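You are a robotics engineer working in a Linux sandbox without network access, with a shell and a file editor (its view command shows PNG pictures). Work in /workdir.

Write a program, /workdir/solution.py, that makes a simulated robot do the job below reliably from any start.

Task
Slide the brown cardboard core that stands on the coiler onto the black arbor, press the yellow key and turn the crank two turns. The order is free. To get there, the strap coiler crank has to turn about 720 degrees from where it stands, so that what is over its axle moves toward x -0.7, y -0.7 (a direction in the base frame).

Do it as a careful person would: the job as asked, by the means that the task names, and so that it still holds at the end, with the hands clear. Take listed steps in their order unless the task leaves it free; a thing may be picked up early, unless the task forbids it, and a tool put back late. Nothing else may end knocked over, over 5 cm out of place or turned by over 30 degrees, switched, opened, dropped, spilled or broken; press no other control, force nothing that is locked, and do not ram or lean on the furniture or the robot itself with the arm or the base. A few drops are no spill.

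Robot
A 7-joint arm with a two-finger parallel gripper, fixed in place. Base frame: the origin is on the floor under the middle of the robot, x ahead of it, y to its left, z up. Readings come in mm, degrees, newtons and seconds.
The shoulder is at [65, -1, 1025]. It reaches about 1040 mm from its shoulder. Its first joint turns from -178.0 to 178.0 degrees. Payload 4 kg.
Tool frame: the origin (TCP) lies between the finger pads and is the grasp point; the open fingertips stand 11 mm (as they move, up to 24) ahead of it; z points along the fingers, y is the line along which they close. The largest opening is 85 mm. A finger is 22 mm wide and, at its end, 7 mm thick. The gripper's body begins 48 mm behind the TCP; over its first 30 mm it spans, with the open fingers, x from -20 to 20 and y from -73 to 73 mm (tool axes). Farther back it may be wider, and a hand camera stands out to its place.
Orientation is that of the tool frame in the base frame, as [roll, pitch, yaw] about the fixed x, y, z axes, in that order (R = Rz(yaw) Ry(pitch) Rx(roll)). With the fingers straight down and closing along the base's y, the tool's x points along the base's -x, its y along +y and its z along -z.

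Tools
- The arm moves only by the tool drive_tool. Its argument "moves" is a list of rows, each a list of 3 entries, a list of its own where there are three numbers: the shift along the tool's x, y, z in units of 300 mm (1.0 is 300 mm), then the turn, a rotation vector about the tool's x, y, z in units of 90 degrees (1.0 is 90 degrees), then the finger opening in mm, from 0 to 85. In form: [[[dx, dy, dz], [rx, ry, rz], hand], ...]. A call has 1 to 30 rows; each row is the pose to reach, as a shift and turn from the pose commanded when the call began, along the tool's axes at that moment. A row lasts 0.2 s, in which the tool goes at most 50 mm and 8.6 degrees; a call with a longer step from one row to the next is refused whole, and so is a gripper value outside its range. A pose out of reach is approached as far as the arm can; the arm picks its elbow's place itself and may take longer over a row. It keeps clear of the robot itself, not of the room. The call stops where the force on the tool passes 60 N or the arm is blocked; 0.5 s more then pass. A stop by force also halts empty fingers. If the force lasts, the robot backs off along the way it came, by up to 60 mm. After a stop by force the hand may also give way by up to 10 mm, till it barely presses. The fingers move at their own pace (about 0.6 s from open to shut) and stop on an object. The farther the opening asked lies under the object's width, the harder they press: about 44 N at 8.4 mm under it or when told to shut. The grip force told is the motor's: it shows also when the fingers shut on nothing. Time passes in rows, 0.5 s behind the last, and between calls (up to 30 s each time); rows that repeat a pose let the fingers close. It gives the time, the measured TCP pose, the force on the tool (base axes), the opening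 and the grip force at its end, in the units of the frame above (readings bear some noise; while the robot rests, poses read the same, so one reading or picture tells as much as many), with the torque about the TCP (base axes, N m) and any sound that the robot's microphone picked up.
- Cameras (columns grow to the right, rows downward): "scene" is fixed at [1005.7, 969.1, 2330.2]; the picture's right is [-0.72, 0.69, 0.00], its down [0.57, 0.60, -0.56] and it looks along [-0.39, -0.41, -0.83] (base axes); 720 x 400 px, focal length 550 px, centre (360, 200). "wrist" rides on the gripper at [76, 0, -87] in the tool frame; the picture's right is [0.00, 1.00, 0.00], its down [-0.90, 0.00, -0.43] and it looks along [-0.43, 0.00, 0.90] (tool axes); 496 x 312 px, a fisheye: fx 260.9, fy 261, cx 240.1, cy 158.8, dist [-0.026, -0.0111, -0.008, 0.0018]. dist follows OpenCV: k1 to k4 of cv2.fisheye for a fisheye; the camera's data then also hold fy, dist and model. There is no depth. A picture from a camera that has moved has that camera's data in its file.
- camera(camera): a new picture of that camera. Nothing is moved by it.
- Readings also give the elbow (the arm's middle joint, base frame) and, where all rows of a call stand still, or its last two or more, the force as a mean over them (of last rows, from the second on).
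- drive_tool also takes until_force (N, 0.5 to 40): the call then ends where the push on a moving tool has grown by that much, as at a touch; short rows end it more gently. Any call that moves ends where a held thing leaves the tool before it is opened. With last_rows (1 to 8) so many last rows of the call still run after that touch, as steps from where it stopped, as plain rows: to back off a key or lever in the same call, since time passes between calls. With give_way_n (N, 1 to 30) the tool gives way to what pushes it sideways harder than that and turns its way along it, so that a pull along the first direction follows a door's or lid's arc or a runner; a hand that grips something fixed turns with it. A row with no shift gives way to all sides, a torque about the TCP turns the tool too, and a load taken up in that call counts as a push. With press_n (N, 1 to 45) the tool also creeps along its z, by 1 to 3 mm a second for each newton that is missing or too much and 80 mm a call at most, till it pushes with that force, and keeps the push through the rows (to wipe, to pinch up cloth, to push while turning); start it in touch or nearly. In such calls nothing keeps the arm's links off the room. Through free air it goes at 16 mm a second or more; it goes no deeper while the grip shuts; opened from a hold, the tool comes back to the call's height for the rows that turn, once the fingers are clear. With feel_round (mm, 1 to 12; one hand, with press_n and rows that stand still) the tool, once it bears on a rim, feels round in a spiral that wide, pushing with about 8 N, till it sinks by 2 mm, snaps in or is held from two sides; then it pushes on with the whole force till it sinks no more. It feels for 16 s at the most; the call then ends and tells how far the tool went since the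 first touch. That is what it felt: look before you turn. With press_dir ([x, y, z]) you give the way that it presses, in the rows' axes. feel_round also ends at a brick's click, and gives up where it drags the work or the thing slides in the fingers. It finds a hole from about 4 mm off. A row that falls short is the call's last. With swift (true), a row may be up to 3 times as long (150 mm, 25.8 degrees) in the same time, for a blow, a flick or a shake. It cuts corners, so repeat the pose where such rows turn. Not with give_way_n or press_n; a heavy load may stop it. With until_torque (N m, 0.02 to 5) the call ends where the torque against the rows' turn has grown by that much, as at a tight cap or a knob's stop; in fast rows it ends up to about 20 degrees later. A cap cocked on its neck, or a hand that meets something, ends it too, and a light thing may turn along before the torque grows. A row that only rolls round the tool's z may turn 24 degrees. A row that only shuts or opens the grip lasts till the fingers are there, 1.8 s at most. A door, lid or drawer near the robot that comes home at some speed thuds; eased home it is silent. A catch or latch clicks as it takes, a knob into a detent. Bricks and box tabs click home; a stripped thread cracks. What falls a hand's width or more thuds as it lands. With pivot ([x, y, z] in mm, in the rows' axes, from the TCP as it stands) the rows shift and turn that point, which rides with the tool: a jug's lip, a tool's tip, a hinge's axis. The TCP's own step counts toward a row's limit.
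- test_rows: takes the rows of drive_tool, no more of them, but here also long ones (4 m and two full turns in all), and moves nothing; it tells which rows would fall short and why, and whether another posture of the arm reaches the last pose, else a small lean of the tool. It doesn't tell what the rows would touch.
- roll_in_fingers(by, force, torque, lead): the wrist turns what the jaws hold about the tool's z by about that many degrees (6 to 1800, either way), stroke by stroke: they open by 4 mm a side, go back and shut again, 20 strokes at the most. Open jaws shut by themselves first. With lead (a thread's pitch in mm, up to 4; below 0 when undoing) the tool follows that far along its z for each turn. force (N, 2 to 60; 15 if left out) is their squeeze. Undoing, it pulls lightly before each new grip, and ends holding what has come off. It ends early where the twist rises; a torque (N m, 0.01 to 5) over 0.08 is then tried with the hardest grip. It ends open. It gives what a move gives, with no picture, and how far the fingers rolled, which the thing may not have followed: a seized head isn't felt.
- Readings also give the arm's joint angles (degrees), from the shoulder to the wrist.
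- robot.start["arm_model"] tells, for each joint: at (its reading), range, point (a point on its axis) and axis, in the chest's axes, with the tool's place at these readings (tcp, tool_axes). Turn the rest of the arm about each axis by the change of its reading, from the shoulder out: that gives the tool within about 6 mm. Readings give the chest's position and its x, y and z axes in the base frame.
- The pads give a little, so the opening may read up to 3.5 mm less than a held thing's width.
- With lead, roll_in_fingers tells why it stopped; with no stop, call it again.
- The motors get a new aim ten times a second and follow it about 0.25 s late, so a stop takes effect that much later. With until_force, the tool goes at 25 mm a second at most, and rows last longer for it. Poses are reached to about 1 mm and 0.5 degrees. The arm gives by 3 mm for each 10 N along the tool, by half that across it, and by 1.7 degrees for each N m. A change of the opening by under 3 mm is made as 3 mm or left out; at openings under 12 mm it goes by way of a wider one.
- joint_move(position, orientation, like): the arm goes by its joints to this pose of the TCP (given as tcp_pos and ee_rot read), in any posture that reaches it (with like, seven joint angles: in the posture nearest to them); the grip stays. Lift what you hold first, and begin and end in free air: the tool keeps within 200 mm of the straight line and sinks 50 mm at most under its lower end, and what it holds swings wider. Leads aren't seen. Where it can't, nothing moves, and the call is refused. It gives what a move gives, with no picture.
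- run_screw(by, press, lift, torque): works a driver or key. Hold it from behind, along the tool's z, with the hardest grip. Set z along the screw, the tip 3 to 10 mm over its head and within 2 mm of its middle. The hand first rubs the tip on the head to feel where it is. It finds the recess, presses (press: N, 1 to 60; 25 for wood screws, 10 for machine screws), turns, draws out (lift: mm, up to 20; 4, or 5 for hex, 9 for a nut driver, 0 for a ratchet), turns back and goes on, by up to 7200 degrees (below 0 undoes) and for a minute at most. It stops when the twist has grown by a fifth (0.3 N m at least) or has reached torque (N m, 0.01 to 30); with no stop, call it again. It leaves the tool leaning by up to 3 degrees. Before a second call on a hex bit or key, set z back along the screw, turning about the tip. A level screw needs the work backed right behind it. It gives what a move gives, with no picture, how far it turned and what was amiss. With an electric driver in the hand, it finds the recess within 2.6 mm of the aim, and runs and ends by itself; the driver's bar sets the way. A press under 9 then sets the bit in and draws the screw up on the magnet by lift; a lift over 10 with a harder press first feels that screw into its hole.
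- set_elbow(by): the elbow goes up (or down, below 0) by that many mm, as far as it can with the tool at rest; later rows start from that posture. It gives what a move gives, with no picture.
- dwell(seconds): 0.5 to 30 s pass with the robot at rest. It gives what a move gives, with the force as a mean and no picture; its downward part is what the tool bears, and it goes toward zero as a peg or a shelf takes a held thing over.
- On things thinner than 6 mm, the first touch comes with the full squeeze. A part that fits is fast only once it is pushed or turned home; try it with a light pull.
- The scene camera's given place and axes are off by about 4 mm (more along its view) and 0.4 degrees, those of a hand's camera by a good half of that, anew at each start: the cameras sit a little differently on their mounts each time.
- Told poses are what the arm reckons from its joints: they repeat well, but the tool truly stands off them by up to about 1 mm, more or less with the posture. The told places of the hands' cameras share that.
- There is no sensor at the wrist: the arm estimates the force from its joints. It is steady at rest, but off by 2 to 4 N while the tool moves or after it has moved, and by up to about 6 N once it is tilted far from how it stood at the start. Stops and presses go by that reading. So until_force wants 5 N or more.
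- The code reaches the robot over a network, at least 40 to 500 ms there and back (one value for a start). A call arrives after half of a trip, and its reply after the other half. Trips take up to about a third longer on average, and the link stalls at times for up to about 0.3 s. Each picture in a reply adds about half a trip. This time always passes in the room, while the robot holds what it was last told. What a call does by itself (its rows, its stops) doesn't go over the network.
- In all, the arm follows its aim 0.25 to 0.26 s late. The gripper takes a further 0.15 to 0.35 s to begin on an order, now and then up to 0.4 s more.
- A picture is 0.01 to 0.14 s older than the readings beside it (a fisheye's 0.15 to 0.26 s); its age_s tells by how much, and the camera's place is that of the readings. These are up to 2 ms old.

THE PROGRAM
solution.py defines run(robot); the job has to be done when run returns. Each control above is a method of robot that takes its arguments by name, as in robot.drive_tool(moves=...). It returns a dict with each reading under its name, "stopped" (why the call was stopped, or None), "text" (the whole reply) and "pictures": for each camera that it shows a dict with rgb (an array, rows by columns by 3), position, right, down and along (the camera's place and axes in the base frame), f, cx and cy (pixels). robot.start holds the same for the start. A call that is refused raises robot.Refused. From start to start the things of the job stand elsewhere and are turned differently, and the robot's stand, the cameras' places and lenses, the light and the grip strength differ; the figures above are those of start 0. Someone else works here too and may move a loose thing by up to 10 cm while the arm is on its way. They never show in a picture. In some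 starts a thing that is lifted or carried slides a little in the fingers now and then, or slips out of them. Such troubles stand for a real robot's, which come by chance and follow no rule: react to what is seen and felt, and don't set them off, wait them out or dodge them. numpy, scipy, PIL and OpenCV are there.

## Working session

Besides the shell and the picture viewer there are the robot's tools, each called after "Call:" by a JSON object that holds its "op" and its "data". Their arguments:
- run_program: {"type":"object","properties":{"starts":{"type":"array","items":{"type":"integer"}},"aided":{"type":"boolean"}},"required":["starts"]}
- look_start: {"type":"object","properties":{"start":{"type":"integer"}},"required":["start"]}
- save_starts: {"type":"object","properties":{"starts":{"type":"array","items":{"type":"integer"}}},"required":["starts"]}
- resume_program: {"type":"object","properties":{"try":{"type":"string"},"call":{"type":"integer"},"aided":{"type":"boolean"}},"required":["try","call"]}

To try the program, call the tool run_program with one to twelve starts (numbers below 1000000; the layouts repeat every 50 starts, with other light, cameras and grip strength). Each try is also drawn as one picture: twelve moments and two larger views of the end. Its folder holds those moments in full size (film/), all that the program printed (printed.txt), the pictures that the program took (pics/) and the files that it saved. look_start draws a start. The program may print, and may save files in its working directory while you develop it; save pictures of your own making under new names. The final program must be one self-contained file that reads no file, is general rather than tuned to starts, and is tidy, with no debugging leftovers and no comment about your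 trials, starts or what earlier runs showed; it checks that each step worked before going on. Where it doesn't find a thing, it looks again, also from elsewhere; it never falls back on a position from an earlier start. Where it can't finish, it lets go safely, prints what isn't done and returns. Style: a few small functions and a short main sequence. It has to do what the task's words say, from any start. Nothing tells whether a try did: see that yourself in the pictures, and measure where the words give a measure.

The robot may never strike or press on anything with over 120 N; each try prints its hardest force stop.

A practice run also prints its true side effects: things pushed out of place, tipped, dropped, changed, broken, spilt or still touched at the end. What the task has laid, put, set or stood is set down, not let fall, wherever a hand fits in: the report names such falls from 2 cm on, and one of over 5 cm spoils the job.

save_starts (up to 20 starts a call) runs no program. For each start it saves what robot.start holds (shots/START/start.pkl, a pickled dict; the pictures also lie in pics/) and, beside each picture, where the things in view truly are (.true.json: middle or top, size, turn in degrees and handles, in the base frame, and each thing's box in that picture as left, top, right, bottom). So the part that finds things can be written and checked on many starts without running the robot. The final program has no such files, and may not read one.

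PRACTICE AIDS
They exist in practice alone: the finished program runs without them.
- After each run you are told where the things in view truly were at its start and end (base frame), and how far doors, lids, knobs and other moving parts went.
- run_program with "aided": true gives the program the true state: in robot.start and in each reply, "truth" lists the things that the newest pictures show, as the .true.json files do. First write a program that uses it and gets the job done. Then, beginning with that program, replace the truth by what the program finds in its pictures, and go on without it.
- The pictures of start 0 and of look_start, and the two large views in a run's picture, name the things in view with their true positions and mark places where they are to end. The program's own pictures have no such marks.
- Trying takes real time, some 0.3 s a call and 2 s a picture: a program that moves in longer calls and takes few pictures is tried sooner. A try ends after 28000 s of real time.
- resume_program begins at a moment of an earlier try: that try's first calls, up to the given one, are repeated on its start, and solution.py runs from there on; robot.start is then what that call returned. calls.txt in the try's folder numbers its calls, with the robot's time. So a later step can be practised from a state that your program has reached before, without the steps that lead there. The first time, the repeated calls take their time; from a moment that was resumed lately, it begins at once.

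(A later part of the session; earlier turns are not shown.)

View /workdir/pics/m_scene.png

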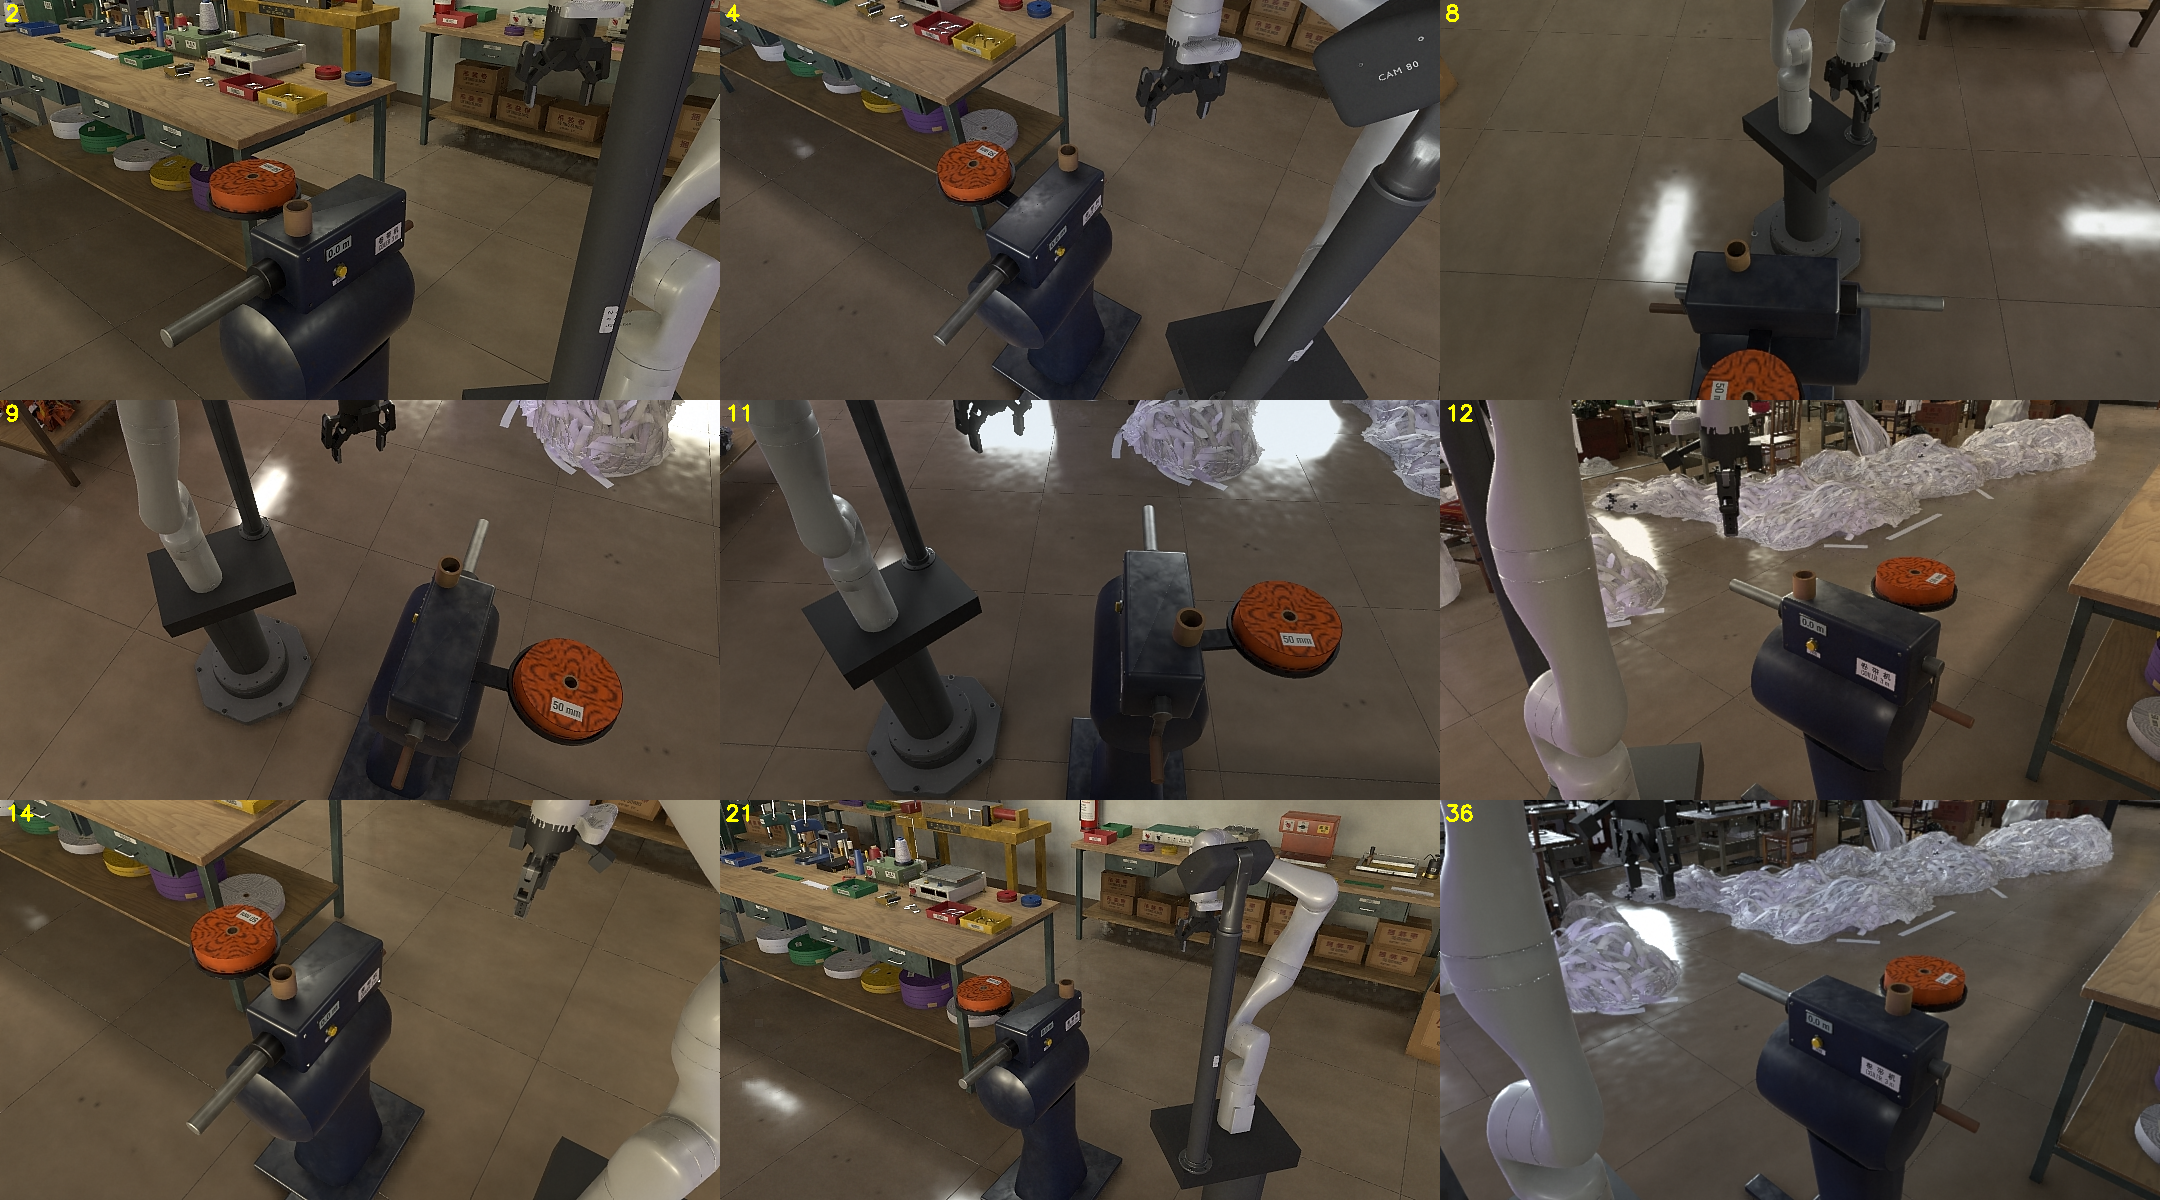

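View /workdir/pics/m_wrist.png

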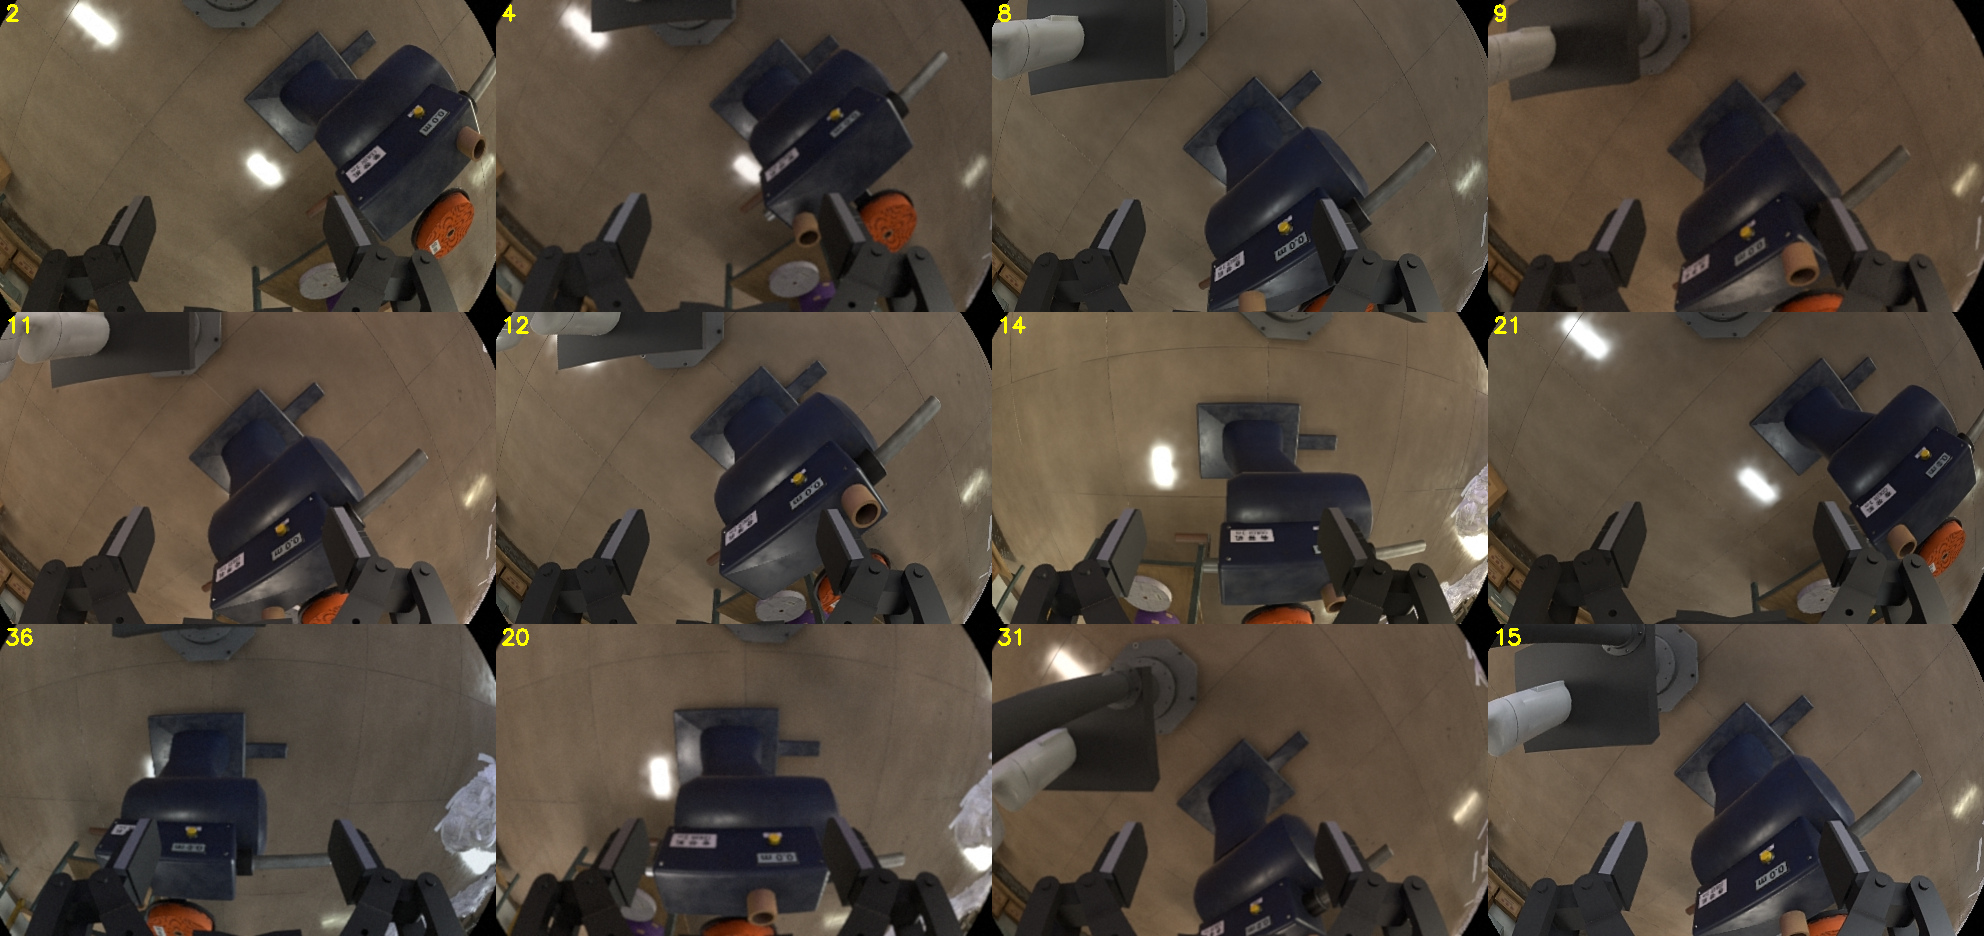

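```bash
mkdir -p /workdir/dev; cd /workdir; cat > dev/base.py <<'E'
import numpy as np, pickle
from scipy.spatial.transform import Rotation as Rot
UP=np.array([0,0,1.])
def unit(v): v=np.asarray(v,float); return v/np.linalg.norm(v)
def frame(z,x):
    z=unit(z); x=unit(np.asarray(x,float)-z*np.dot(x,z)); return np.column_stack([x,np.cross(z,x),z])
class Arm:
    def __init__(s,robot):
        s.r=robot; s.last=robot.start; s.sync(); s.w=85
    def meas(s): return np.array(s.last['tcp_pos']),Rot.from_euler('xyz',s.last['ee_rot'],degrees=True).as_matrix()
    def sync(s): s.p,s.R=s.meas()
    def send(s,poses,**kw):
        for k in range(0,len(poses),30):
            ch=poses[k:k+30]
            rows=[[list(s.R.T@(p-s.p)/300),list(Rot.from_matrix(s.R.T@R).as_rotvec(degrees=True)/90),float(s.w)] for p,R in ch]
            s.last=s.r.drive_tool(moves=rows,**kw)
            if s.last['stopped']:
                print('STOP',s.last['text']); s.sync(); return False
            s.p,s.R=ch[-1]
        return True
    def line(s,p,R=None,step=40,turn=8,p0=None,R0=None):
        p0=s.p if p0 is None else p0; R0=s.R if R0 is None else R0
        R=R0 if R is None else R; p=np.asarray(p,float)
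        rv=Rot.from_matrix(R0.T@R).as_rotvec()
        n=int(max(1,np.ceil(np.linalg.norm(p-p0)/step),np.ceil(np.degrees(np.linalg.norm(rv))/turn)))
        return [(p0+(p-p0)*k/n,R0@Rot.from_rotvec(rv*k/n).as_matrix()) for k in range(1,n+1)]
    def go(s,p,R=None,step=40,turn=8,hold=1,**kw):
        L=s.line(p,R,step,turn); return s.send(L+[L[-1]]*hold,**kw)
    def grip(s,w,n=4):
        s.w=w; return s.send([(s.p,s.R)]*n)
    def show(s,tag=''):
        l=s.last; p,R=s.meas()
        print(tag,'t',l['t'],'err',np.round(p-s.p,1),round(np.degrees(Rot.from_matrix(s.R.T@R).magnitude()),1),'F',l['force'],'M',l['moment'],'w',l['gripper_width'],l['grip_force'],'q',l['joint angles'])
def truth(r):
    t=r['truth']
    if isinstance(t,dict): t=t.get('things',t)
    return {x['name']:x for x in t}
def machine(r):
    T=truth(r); e=T['coiler arbor end']; yaw=np.radians(e['yaw']+180)
    Rm=Rot.from_euler('z',yaw).as_matrix()
    return np.array(e['top'])-Rm@[0,472,17],Rm
def pitched(Rm,deg,az=0):
    c,s_=np.cos(np.radians(deg)),np.sin(np.radians(deg))
    return Rm@Rot.from_euler('z',az,degrees=True).as_matrix()@frame([c,0,-s_],[s_,0,c])
E
cat dev/base.py > solution.py; cat >> solution.py <<'E'
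def run(robot):
    print(robot.start['truth'])
    A=Arm(robot); O,Rm=machine(robot.start); W=lambda *v:O+Rm@np.array(v,float)
    core=np.array(truth(robot.start)['card core']['centre'])
    R=pitched(Rm,60)
    r=robot.joint_move(position=list(W(-200,200,260)),orientation=list(Rot.from_matrix(R).as_euler('xyz',degrees=True)),like=[45,10,0,90,0,50,0])
    A.last=r; A.sync(); print(r['text']); print(r.keys())
    def shot(tag,p,R):
        A.go(p,R,hold=2); A.show(tag); print(list(A.last['pictures']))
        r=robot.camera(camera='wrist'); 
    shot('over',W(-200,200,200),pitched(Rm,30))
    print(A.last['text'])
    shot('front',W(-200,170,30),pitched(Rm,0))
    shot('crank',W(-150,-60,-10),pitched(Rm,0))
    shot('crank2',W(-60,-110,60),pitched(Rm,30,30))
    shot('up',W(-200,-60,130),pitched(Rm,20))
    shot('core',core+Rm@[-60,0,60],pitched(Rm,30))
    shot('up',W(-200,430,130),pitched(Rm,20))
    shot('arbor',W(-90,430,0),pitched(Rm,0))
    shot('arbor2',W(-70,560,0),pitched(Rm,0,-20))
E
```

```text
(no output)
```

Call:
{"op": "run_program", "data": {"starts": [0], "aided": true}}

```text
start 0: the program ran to its end; ended at 25 s after 19 calls; force stops 0; side effects: none; picture: runs/005_start0/film.png
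truly, at the start (base frame, mm): card core middle [532.0, 365.0, 935.0], turned 12.0 degrees; coiler arbor end top [318.0, 587.0, 857.0], turned -135.0 degrees; strap coiler zero key middle [434.0, 363.0, 825.0], slid to -0.0 (shut 0.0, open 5.0); strap coiler crank middle [681.0, 224.0, 792.0], turned to 0.0 degrees (shut 0.0, open 360.0); strap coiler arbor middle [362.0, 543.0, 840.0], turned to 0.0 degrees (shut 0.0, open 360.0)
truly, at the end (base frame, mm): card core middle [532.0, 365.0, 935.0], turned 12.0 degrees; coiler arbor end top [318.0, 587.0, 857.0], turned -135.0 degrees; strap coiler zero key middle [434.0, 363.0, 825.0], slid to -0.0 (shut 0.0, open 5.0); strap coiler crank middle [681.0, 224.0, 792.0], turned to 0.0 degrees (shut 0.0, open 360.0); strap coiler arbor middle [362.0, 543.0, 840.0], turned to 0.0 degrees (shut 0.0, open 360.0); tape roll middle [714.0, 544.0, 877.0], turned 45.0 degrees; strap coiler roll turntable middle [714.0, 544.0, 852.0], turned to -0.0 degrees (shut 0.0, open 360.0)
truly, parts that move: strap coiler zero key slides from 0 (shut) to 5 (open) mm: -0 at the start, -0 to -0 on the way, -0 at the end; strap coiler crank turns from 0 (shut) to 360 (open) degrees: 0 at the start, 0 to 0 on the way, 0 at the end; strap coiler arbor turns from 0 (shut) to 360 (open) degrees: 0 at the start, 0 to 0 on the way, 0 at the end; strap coiler roll turntable turns from 0 (shut) to 360 (open) degrees: -0 at the start, -0 to -0 on the way, -0 at the end
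moves': 'turns', 'axis': [0.71, -0.71, 0.0], 'pivot': [325.0, 580.0, 840.0], 'now': 0.0, 'shut_open': [0.0, 360.0]}]
t: 5.5
tcp_pos: [368.9, 253.3, 1100.3]
ee_rot: [180.0, -30.3, 45.1]
force: [-1.9, -0.9, 0.0]
moment: [-0.08, -0.26, -0.22]
gripper_width: 85.3
grip_force: 0.1
joint angles: [41.2, -8.5, 4.9, 112.0, -5.2, 46.6, 11.6]
elbow: [17.1, -45.0, 1440.9]
chest position: [0.1, -0.0, 1024.7]
chest axes: [[1.0, 0.0, 0.0], [0.0, 1.0, 0.0], [0.0, 0.0, 1.0]]
dict_keys(['stopped', 'text', 't', 'tcp_pos', 'ee_rot', 'force', 'moment', 'gripper_width', 'grip_force', 'joint angles', 'elbow', 'chest position', 'chest axes', 'truth', 'pictures'])
over t 7.6 err [-0.7 -0.3  9.1] 4.8 F [-1.5, -1.5, 1.7] M [-0.05, 0.07, -0.17] w 85.3 0.1 q [78.0, -16.8, 37.1, 144.8, -27.5, -7.2, 37.2]
[]
t: 7.6
tcp_pos: [368.2, 252.9, 1049.1]
ee_rot: [-179.9, -55.2, 44.9]
force: [-1.5, -1.5, 1.7]
moment: [-0.05, 0.07, -0.17]
gripper_width: 85.3
grip_force: 0.1
joint angles: [78.0, -16.8, 37.1, 144.8, -27.5, -7.2, 37.2]
elbow: [41.9, -117.0, 1429.1]
out of reach, approached as far as the arm can: row 4 (row 4: joint 4 at its end (1 is at the shoulder); short by 9.0 mm and 5.0 degrees)
joints allow a turn about the tool's z of: [260.0, -230.0]
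chest position: [0.1, -0.0, 1024.7]
chest axes: [[1.0, 0.0, 0.0], [0.0, 1.0, 0.0], [0.0, 0.0, 1.0]]
front t 8.8 err [-21.1  20.6 178.3] 34.9 F [-1.2, -1.3, 1.7] M [-0.13, 0.1, -0.12] w 85.3 0.1 q [78.8, -16.9, 38.0, 144.9, -27.1, -7.4, 37.0]
[]
crank t 11.4 err [-43.2  -1.8 156.3] 34.9 F [-0.9, -1.6, 0.7] M [-0.09, 0.03, -0.12] w 85.3 0.1 q [111.3, -43.7, 101.5, 128.2, 8.1, 1.7, 47.2]
[]
crank2 t 14.2 err [-27.2  14.7  93.1] 34.7 F [-0.6, 0.3, 1.2] M [-0.21, 0.01, -0.16] w 85.3 0.0 q [156.0, -57.4, 120.9, 53.5, 13.8, 82.1, 49.2]
[]
up t 16.4 err [ 19.1  61.  160.3] 35.0 F [-0.8, 0.0, -0.1] M [-0.14, -0.13, -0.28] w 85.3 0.0 q [126.8, -19.6, 109.8, 91.1, -0.5, 51.9, 34.4]
[]
core t 19.3 err [12.5 53.9 79.1] 34.9 F [0.8, -0.6, 1.9] M [-0.13, 0.18, -0.08] w 85.3 0.2 q [175.5, -33.2, 109.4, 83.9, 41.3, 61.5, -23.9]
[]
up t 21.2 err [192.8  -1.3 126.2] 40.9 F [-0.3, -1.8, 0.8] M [0.1, -0.07, -0.1] w 85.3 0.1 q [175.5, -32.5, 90.8, 93.8, 53.6, 65.4, -47.2]
[]
arbor t 23.4 err [114.9 -80.3 150.1] 48.2 F [0.0, -0.9, 0.7] M [-0.07, 0.2, -0.16] w 85.3 0.1 q [175.5, -43.2, 90.8, 120.6, 93.5, 55.3, -85.6]
[]
arbor2 t 24.5 err [ 192.8 -186.4  150.3] 51.8 F [-0.1, -0.9, 0.8] M [-0.06, 0.19, -0.18] w 85.3 0.1 q [175.5, -43.1, 90.8, 120.6, 93.5, 55.3, -85.6]
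[]
```

```bash
cd /workdir; ls runs/005_start0 runs/005_start0/pics; cat runs/005_start0/calls.txt | cut -c1-200 | head -8; head -c 600 runs/005_start0/printed.txt; cat > dev/kin.py <<'E'
import numpy as np,pickle
from scipy.spatial.transform import Rotation as Rot
s=pickle.load(open('/workdir/shots/0/start.pkl','rb')); M=s['arm_model']; C=np.array(s['chest position'])
AT=np.array(M['at']);PT=np.array(M['point'])+C;AX=np.array(M['axis']);AX/=np.linalg.norm(AX,axis=1)[:,None];RNG=np.array(M['range'])
def fk(q):
    R=np.eye(3);t=np.zeros(3);P=[];A=[]
    for k in range(7):
        p=R@PT[k]+t;a=R@AX[k];P.append(p);A.append(a)
        d=Rot.from_rotvec(a*np.radians(q[k]-AT[k])).as_matrix();R=d@R;t=d@(t-p)+p
    return R@(np.array(M['tcp'])+C)+t,R@np.array(M['tool_axes']).T,np.array(P),np.array(A)
def ik(p,R,q,it=60):
    q=np.array(q,float)
    for _ in range(it):
        t,Rt,P,A=fk(q)
        e=np.r_[(p-t)/300,Rot.from_matrix(R@Rt.T).as_rotvec()]
        if np.linalg.norm(e)<1e-4:break
        J=np.vstack([np.cross(A,t-P).T/300,A.T])
        dq=J.T@np.linalg.solve(J@J.T+1e-3*np.eye(6),e); dq*=min(1,0.3/np.abs(dq).max())
        q=np.clip(q+np.degrees(dq),RNG[:,0],RNG[:,1])
    return q,np.linalg.norm(e)*300
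if __name__=='__main__':
    print(fk([41.2,-8.5,4.9,112.0,-5.2,46.6,11.6])[:2])
    for q4 in(2,30,45,130,135,140,145):
        t,R,P,A=fk([0,0,0,q4,0,0,0]);print(q4,np.linalg.norm(P[5]-P[1]),np.linalg.norm(t-P[5]))
E
python3 dev/kin.py
```

```text
runs/005_start0:
calls.txt
film
film.png
pics
printed.txt
solution.py

runs/005_start0/pics:
000_scene.json
000_scene.png
000_wrist.json
000_wrist.png
004_wrist.json
004_wrist.png
006_wrist.json
006_wrist.png
009_wrist.json
009_wrist.png
011_wrist.json
011_wrist.png
013_wrist.json
013_wrist.png
016_wrist.json
016_wrist.png
018_wrist.json
018_wrist.png
021_wrist.json
021_wrist.png
023_wrist.json
023_wrist.png
1 5.5 s joint_move
2 7.6 s drive_tool
3 7.8 s camera
4 8.8 s drive_tool
5 8.9 s camera
6 11.4 s drive_tool
7 11.6 s camera
8 14.2 s drive_tool
[{'name': 'card core', 'centre': [532.0, 365.0, 935.0], 'size': [52.0, 52.0, 50.0], 'yaw': 12.0, 'tilt': 0, 'foot_top_z': [910.0, 960.0]}, {'name': 'coiler arbor end', 'top': [318.0, 587.0, 857.0], 'size': [34.0, 94.0], 'yaw': -135.0}, {'name': 'strap coiler zero key', 'centre': [434.0, 363.0, 825.0], 'handles': [[429.0, 358.0, 825.0]], 'moves': 'slides', 'axis': [0.71, 0.71, 0.0], 'now': -0.0, 'shut_open': [0.0, 5.0]}, {'name': 'strap coiler crank', 'centre': [681.0, 224.0, 792.0], 'handles': [[709.0, 196.0, 745.0]], 'moves': 'turns', 'axis': [0.71, -0.71, 0.0], 'pivot': [652.0, 253.0, 840.0](array([ 369.11582896,  253.29730808, 1100.33752337]), array([[ 6.08236225e-01,  7.09344212e-01,  3.56202100e-01],
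       [ 6.12711029e-01, -7.04862220e-01,  3.57427945e-01],
       [ 5.04612663e-01,  8.48354303e-04, -8.63345804e-01]]))
2 735.0532810217563 309.5002293592999
30 710.6553822286837 309.50022935929974
45 680.436796564462 309.5002293592997
130 325.410355539589 309.50022935929985
135 298.12031321730285 309.50022935929996
140 270.70847554950853 309.50022935929974
145 243.37757016818387 309.5002293592995
```

View /workdir/runs/005_start0/film.png

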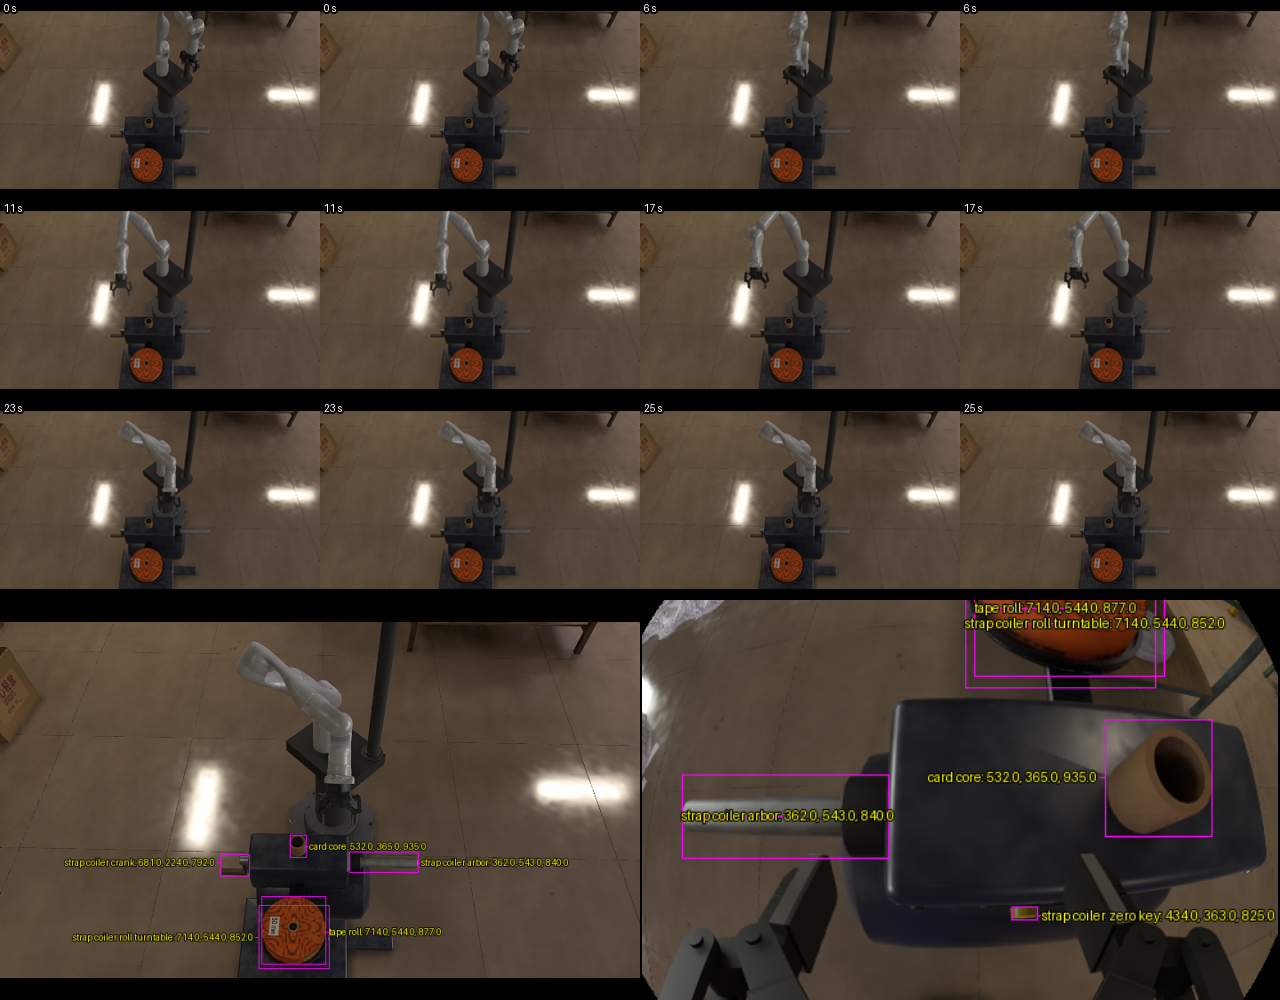

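```bash
cd /workdir; python3 - <<'E'
s=open('dev/base.py').read()
s=s.replace("""            if s.last['stopped']:
""","""            d=[np.linalg.norm(p-310*R[:,2]-[60,0,1025]) for p,R in ch]
            if min(d)<280 or max(d)>700: print('REACH',round(min(d)),round(max(d)))
            if s.last['stopped'] or 'out of reach' in s.last['text']:
""")
s=s.replace("""def pitched(Rm,deg,az=0):""","""def pitched(Rm,deg,az=0,roll=0):""").replace("frame([c,0,-s_],[s_,0,c])","frame([c,0,-s_],[s_,0,c])@Rot.from_euler('z',roll,degrees=True).as_matrix()")
open('dev/base.py','w').write(s)
E
cat dev/base.py > solution.py; cat >> solution.py <<'E'
def run(robot):
    A=Arm(robot); O,Rm=machine(robot.start); W=lambda *v:O+Rm@np.array(v,float)
    core=np.array(truth(robot.start)['card core']['centre'])
    R=pitched(Rm,65)
    r=robot.joint_move(position=list(W(-120,200,260)),orientation=list(Rot.from_matrix(R).as_euler('xyz',degrees=True)),like=[45,10,0,90,0,50,0])
    A.last=r; A.sync()
    def shot(tag,p,R,pic=True):
        A.go(p,R,hold=2); A.show(tag)
        if pic: r=robot.camera(camera='wrist'); 
    shot('over',W(-120,200,260),pitched(Rm,65))
    shot('core',core+Rm@[-20,0,70],pitched(Rm,60))
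    shot('mid',W(-120,-120,160),pitched(Rm,45,-20),False)
    shot('crank',W(-60,-90,30),pitched(Rm,35,-10))
    shot('crank2',W(-60,-100,-60),pitched(Rm,15,-10,90))
    shot('crank3',W(-40,-140,-40),pitched(Rm,20,20,90))
    shot('mid',W(-140,-100,100),pitched(Rm,55,0,90),False)
    shot('front',W(-130,120,60),pitched(Rm,60,0,150))
    shot('key',W(-125,230,10),pitched(Rm,60,0,150))
    shot('up',W(-130,430,150),pitched(Rm,60,0,30),False)
    shot('arbor',W(-30,430,80),pitched(Rm,60))
    shot('arbor1',W(-50,480,10),pitched(Rm,20,0,-90))
    shot('arbor2',W(-10,570,0),pitched(Rm,20,-20,-90))
E
```

```text
(no output)
```

Call:
{"op": "run_program", "data": {"starts": [0], "aided": true}}

```text
start 0: the program ran to its end; ended at 41 s after 24 calls; force stops 0; side effects: none; picture: runs/006_start0/film.png
truly, at the start (base frame, mm): card core middle [532.0, 365.0, 935.0], turned 12.0 degrees; coiler arbor end top [318.0, 587.0, 857.0], turned -135.0 degrees; strap coiler zero key middle [434.0, 363.0, 825.0], slid to -0.0 (shut 0.0, open 5.0); strap coiler crank middle [681.0, 224.0, 792.0], turned to 0.0 degrees (shut 0.0, open 360.0); strap coiler arbor middle [362.0, 543.0, 840.0], turned to 0.0 degrees (shut 0.0, open 360.0)
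truly, at the end (base frame, mm): card core middle [532.0, 365.0, 935.0], turned 12.0 degrees; coiler arbor end top [318.0, 587.0, 857.0], turned -135.0 degrees; strap coiler crank middle [681.0, 224.0, 792.0], turned to 0.0 degrees (shut 0.0, open 360.0); strap coiler arbor middle [362.0, 543.0, 840.0], turned to 0.0 degrees (shut 0.0, open 360.0)
truly, parts that move: strap coiler zero key slides from 0 (shut) to 5 (open) mm: -0 at the start, -0 to -0 on the way, -0 at the end; strap coiler crank turns from 0 (shut) to 360 (open) degrees: 0 at the start, 0 to 0 on the way, 0 at the end; strap coiler arbor turns from 0 (shut) to 360 (open) degrees: 0 at the start, 0 to 0 on the way, 0 at the end; strap coiler roll turntable turns from 0 (shut) to 360 (open) degrees: -0 at the start, -0 to -0 on the way, -0 at the end
over t 7.0 err [-0.2  0.3  0. ] 0.4 F [-2.2, -0.7, -0.3] M [-0.06, -0.41, -0.12] w 85.3 0.1 q [38.6, 5.5, 0.1, 96.2, -3.2, 53.4, 7.5]
core t 9.0 err [ 0.2 -0.8 -0.1] 0.3 F [-0.3, -0.5, 1.6] M [-0.13, 0.01, -0.01] w 85.3 0.1 q [33.7, 20.3, -1.2, 97.5, -8.6, 32.9, 16.1]
mid t 11.9 err [-0.5 -1.1  0.2] 0.4 F [0.4, -0.3, -0.2] M [-0.04, 0.0, -0.22] w 85.3 0.0 q [-21.4, 23.4, -26.9, 107.7, -36.0, 11.9, 57.7]
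crank t 13.8 err [-0.8 -0.7  0.3] 0.1 F [1.0, 0.8, -0.3] M [0.0, 0.11, -0.11] w 85.3 0.0 q [-36.3, 60.5, -58.4, 113.6, -20.8, -21.8, 74.6]
crank2 t 17.4 err [-1.  -1.8 -0.2] 0.2 F [1.0, -2.2, 0.2] M [0.09, 0.04, 0.13] w 85.3 0.0 q [-52.8, 119.1, -83.3, 112.5, -10.3, -32.2, 37.3]
crank3 t 19.9 err [-1.4 -1.2  0.2] 0.5 F [0.6, -1.3, 1.0] M [-0.09, 0.26, -0.05] w 85.3 0.0 q [-42.2, 86.4, -58.8, 78.7, -21.2, 30.6, 24.1]
mid t 22.4 err [-0.5 -1.2  0.4] 0.2 F [1.3, -1.0, 0.1] M [0.22, 0.22, -0.13] w 85.3 0.1 q [-23.8, 31.1, -26.3, 100.9, -25.9, 29.2, -21.2]
front t 25.0 err [-0.7 -0.7  0.1] 0.2 F [-0.3, -2.9, 0.1] M [0.45, -0.01, -0.03] w 85.3 0.1 q [19.9, 20.4, -5.1, 122.8, -44.6, 12.0, -87.5]
key t 27.1 err [-0.1 -0.7  0.3] 0.2 F [0.7, -0.9, 1.2] M [-0.05, 0.13, -0.01] w 85.3 0.0 q [30.5, 27.2, -16.4, 128.5, -53.0, -8.3, -93.8]
up t 31.4 err [0.1 0.5 0. ] 0.2 F [0.8, -1.0, 0.6] M [0.1, 0.07, -0.14] w 85.3 0.1 q [106.6, 16.3, 38.4, 110.0, 6.0, 30.3, -61.4]
arbor t 33.4 err [ 1.1 -0.2 -0.3] 0.3 F [1.9, -0.5, 0.8] M [-0.12, 0.32, 0.03] w 85.3 0.0 q [82.5, 30.9, 19.2, 99.6, 3.8, 23.2, -26.5]
arbor1 t 38.8 err [0.4 0.1 0. ] 0.1 F [1.4, -2.2, 0.9] M [-0.04, 0.28, 0.14] w 85.3 0.0 q [100.5, 55.3, 17.0, 124.2, 138.3, 59.1, -99.9]
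arbor2 t 41.1 err [ 0.4  0.6 -0.2] 0.3 F [-0.2, 0.7, 0.2] M [-0.12, 0.01, -0.34] w 85.3 0.0 q [104.4, 63.0, 9.8, 86.7, 87.4, 57.9, -57.0]
```

```bash
cd /workdir; cat > dev/grid.py <<'E'
import sys,glob,numpy as np,cv2,os
def grid(files,out,cols=3,scale=1.3,gamma=0.75):
    ims=[]
    for f in files:
        im=cv2.imread(f) if isinstance(f,str) else f
        im=cv2.resize(im,None,fx=scale,fy=scale,interpolation=cv2.INTER_CUBIC)
        im=(255*(im/255.)**gamma).astype(np.uint8)
        if isinstance(f,str): cv2.putText(im,'/'.join(f.split('/')[-3::2]),(5,16),0,0.5,(0,255,255),1)
        ims.append(im)
    h=max(i.shape[0] for i in ims);w=max(i.shape[1] for i in ims)
    ims=[np.pad(i,((0,h-i.shape[0]),(0,w-i.shape[1]),(0,0))) for i in ims]
    while len(ims)%cols: ims.append(ims[0]*0)
    cv2.imwrite(out,np.vstack([np.hstack(ims[k:k+cols]) for k in range(0,len(ims),cols)]))
if __name__=='__main__':
    grid(sys.argv[4:],sys.argv[1],int(sys.argv[2]),float(sys.argv[3]))
E
python3 dev/grid.py pics/g.png 3 1.3 $(ls runs/006_start0/pics/*wrist.png | tail -n +2)
```

```text
(no output)
```

View /workdir/pics/g.png

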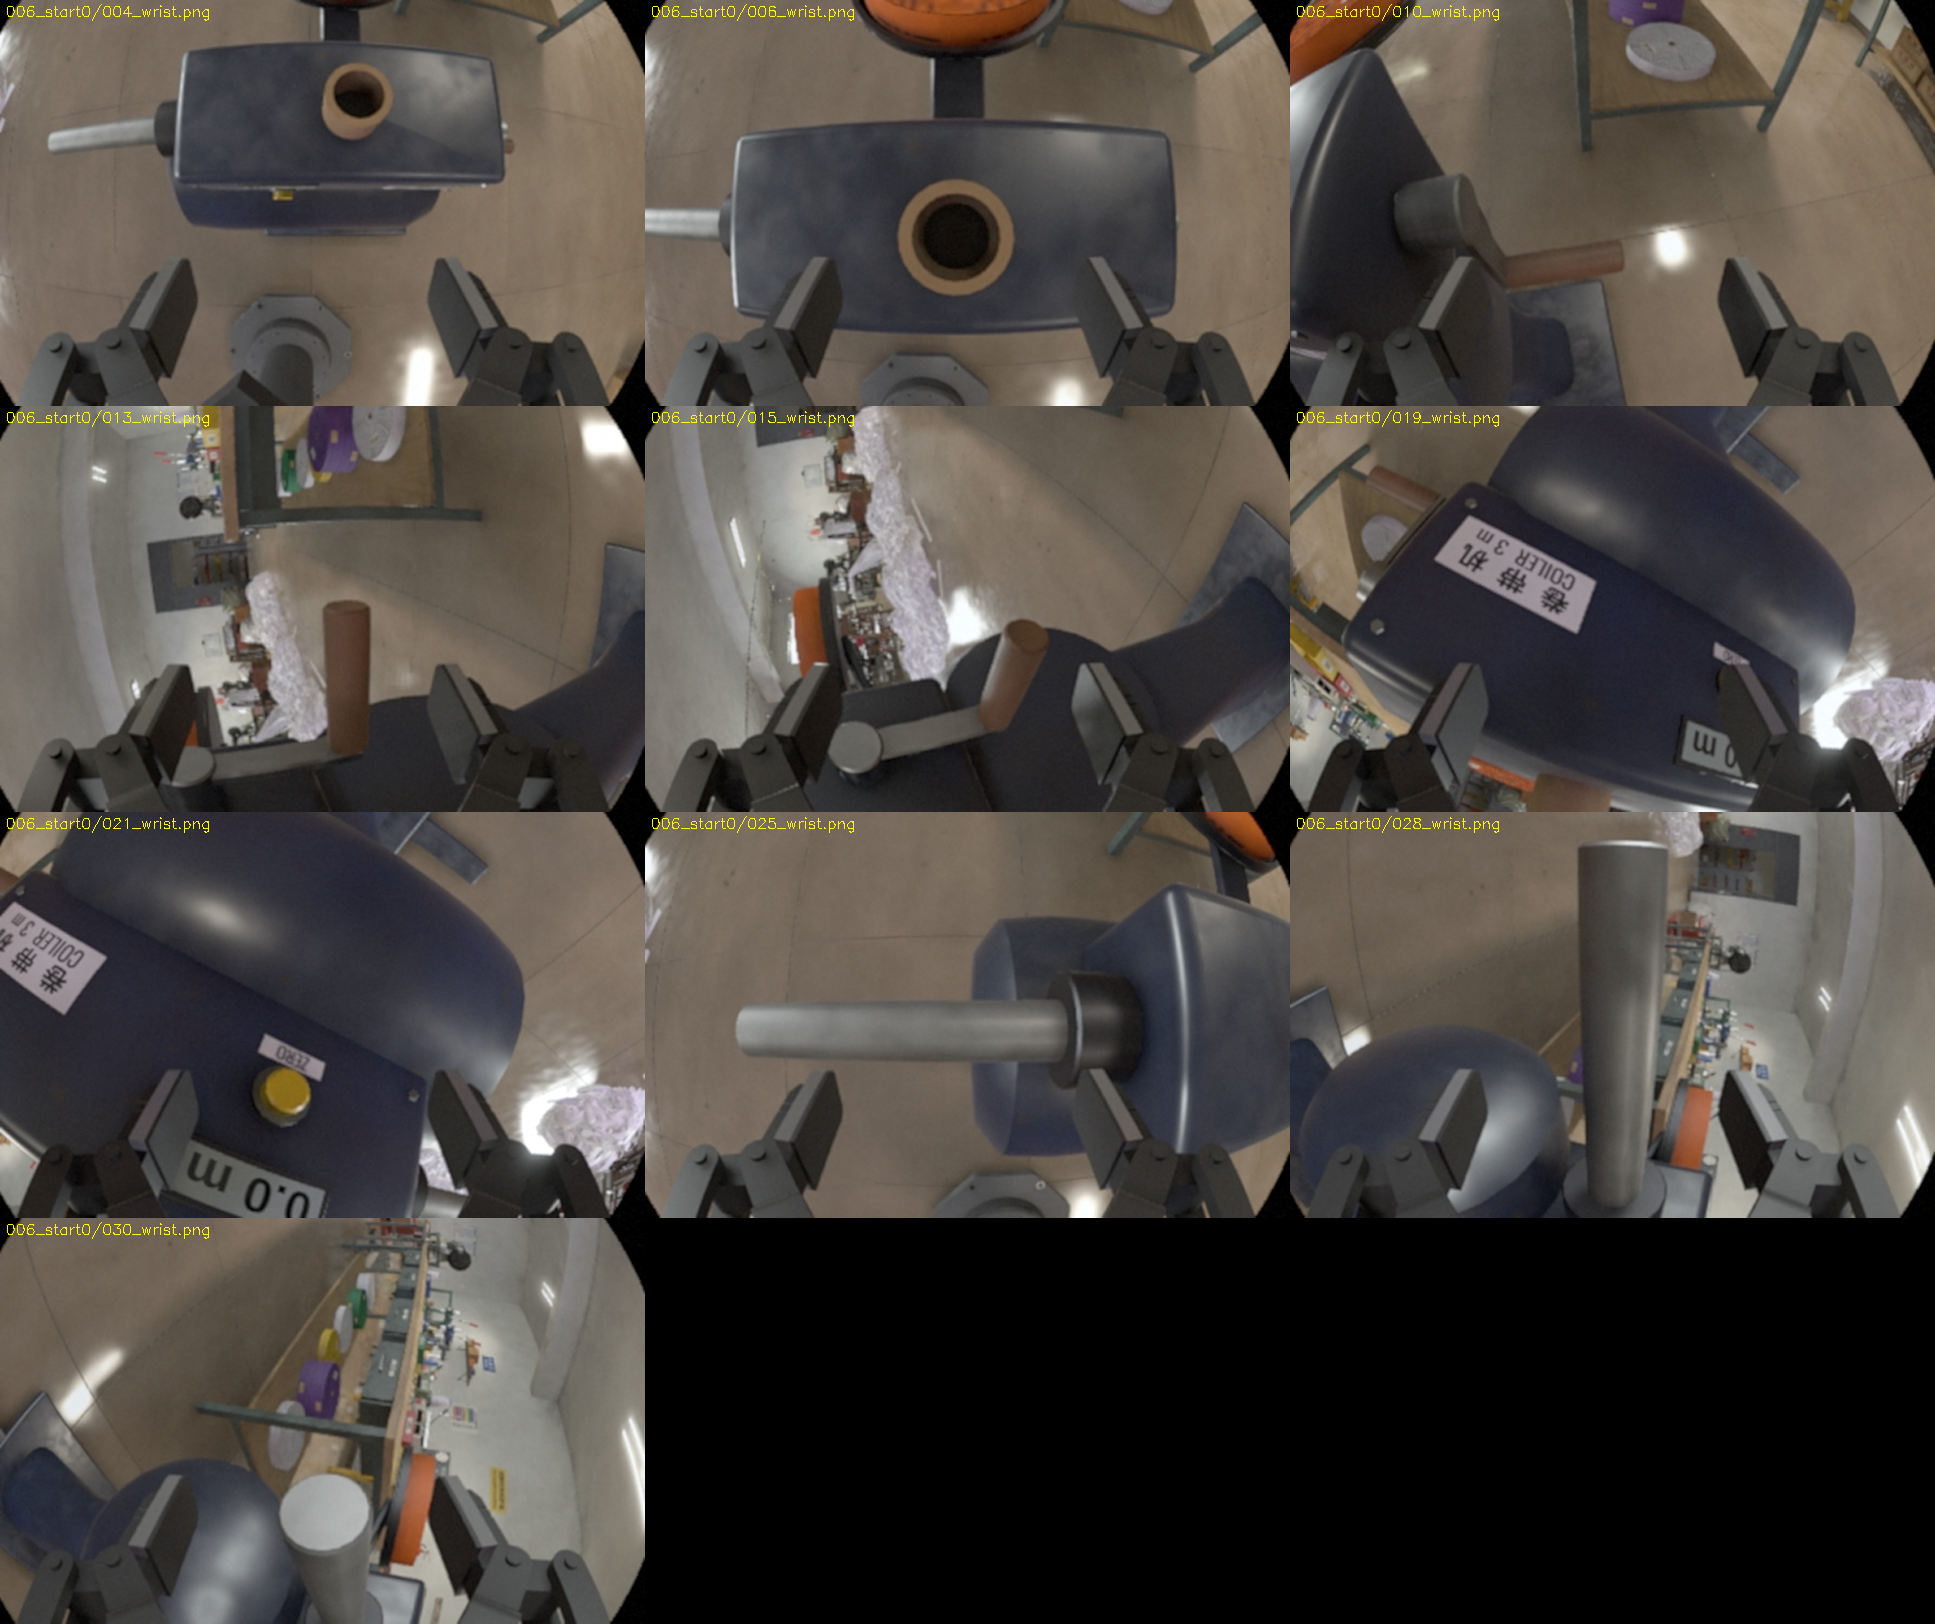

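```bash
cd /workdir; cat > dev/cam.py <<'E'
import numpy as np,json,cv2
from scipy.spatial.transform import Rotation as Rot
def load(f):
    d=json.load(open(f.replace('.png','.json')))
    d={k:(np.array(v) if isinstance(v,list) else v) for k,v in d.items()}
    d['rgb']=cv2.imread(f)[:,:,::-1].copy(); return d
def project(c,P):
    Q=(np.asarray(P,float)-c['position'])@np.column_stack([c['right'],c['down'],c['along']])
    if 'dist' not in c: return Q[...,:2]/Q[...,2:]*c['f']+[c['cx'],c['cy']]
    r=np.hypot(Q[...,0],Q[...,1])+1e-9; th=np.arctan2(r,Q[...,2]); k=c['dist']; t2=th*th
    d=th*(1+t2*(k[0]+t2*(k[1]+t2*(k[2]+t2*k[3]))))/r
    return np.stack([c['cx']+c['f']*d*Q[...,0],c['cy']+c['fy']*d*Q[...,1]],-1)
def ortho(c,O,Rm,org,u,v,ur,vr,s=3,gamma=.7):
    U,V=np.meshgrid(np.arange(ur[0],ur[1],1/s),np.arange(vr[0],vr[1],1/s))
    P=O+(np.array(org)+U[...,None]*np.array(u)+V[...,None]*np.array(v))@Rm.T
    uv=project(c,P).astype(np.float32)
    im=cv2.remap(c['rgb'][:,:,::-1],uv[...,0],uv[...,1],cv2.INTER_CUBIC); im=(255*(im/255.)**gamma).astype(np.uint8)
    ov=im.copy()
    for x in range(int(np.ceil(ur[0]/10))*10,ur[1],10):
        X=int((x-ur[0])*s); cv2.line(ov,(X,0),(X,im.shape[0]),(0,255,0) if x%50==0 else (255,255,0),1)
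    for y in range(int(np.ceil(vr[0]/10))*10,vr[1],10):
        Y=int((y-vr[0])*s); cv2.line(ov,(0,Y),(im.shape[1],Y),(0,255,0) if y%50==0 else (255,255,0),1)
    im=cv2.addWeighted(im,.8,ov,.2,0)
    for x in range(int(np.ceil(ur[0]/50))*50,ur[1],50): cv2.putText(im,str(x),(int((x-ur[0])*s)+2,12),0,.45,(0,255,255),1)
    for y in range(int(np.ceil(vr[0]/50))*50,vr[1],50): cv2.putText(im,str(y),(2,int((y-vr[0])*s)-2),0,.45,(0,255,255),1)
    return im
E
cat > dev/m1.py <<'E'
import sys;sys.path.insert(0,'dev')
from cam import *; from grid import grid
Rm=Rot.from_euler('z',45,degrees=True).as_matrix(); O=Rm@[640,-282,840]
L=lambda n:load(f'runs/006_start0/pics/{n:03d}_wrist.png')
a=[0,1,0];n=[1,0,0];z=[0,0,-1]
grid([ortho(L(6),O,Rm,[0,0,70],a,n,(-20,340),(-100,100),2.6),
 ortho(L(25),O,Rm,[0,0,0],a,n,(250,560),(-100,100),3),
 ortho(L(19),O,Rm,[-70,0,0],a,z,(-20,340),(-100,100),2.6),
 ortho(L(21),O,Rm,[-70,0,0],a,z,(-20,340),(-100,100),2.6),
 ortho(L(13),O,Rm,[0,0,0],a,z,(-160,60),(-50,140),3),
 ortho(L(10),O,Rm,[0,0,0],a,z,(-160,60),(-50,140),3),
 ortho(L(28),O,Rm,[0,0,0],a,z,(250,560),(-60,60),3),
 ortho(L(6),O,Rm,[0,0,120],a,n,(120,200),(-40,40),5),
],'pics/g.png',2,1,1)
E
python3 dev/m1.py
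```

```text
(no output)
```

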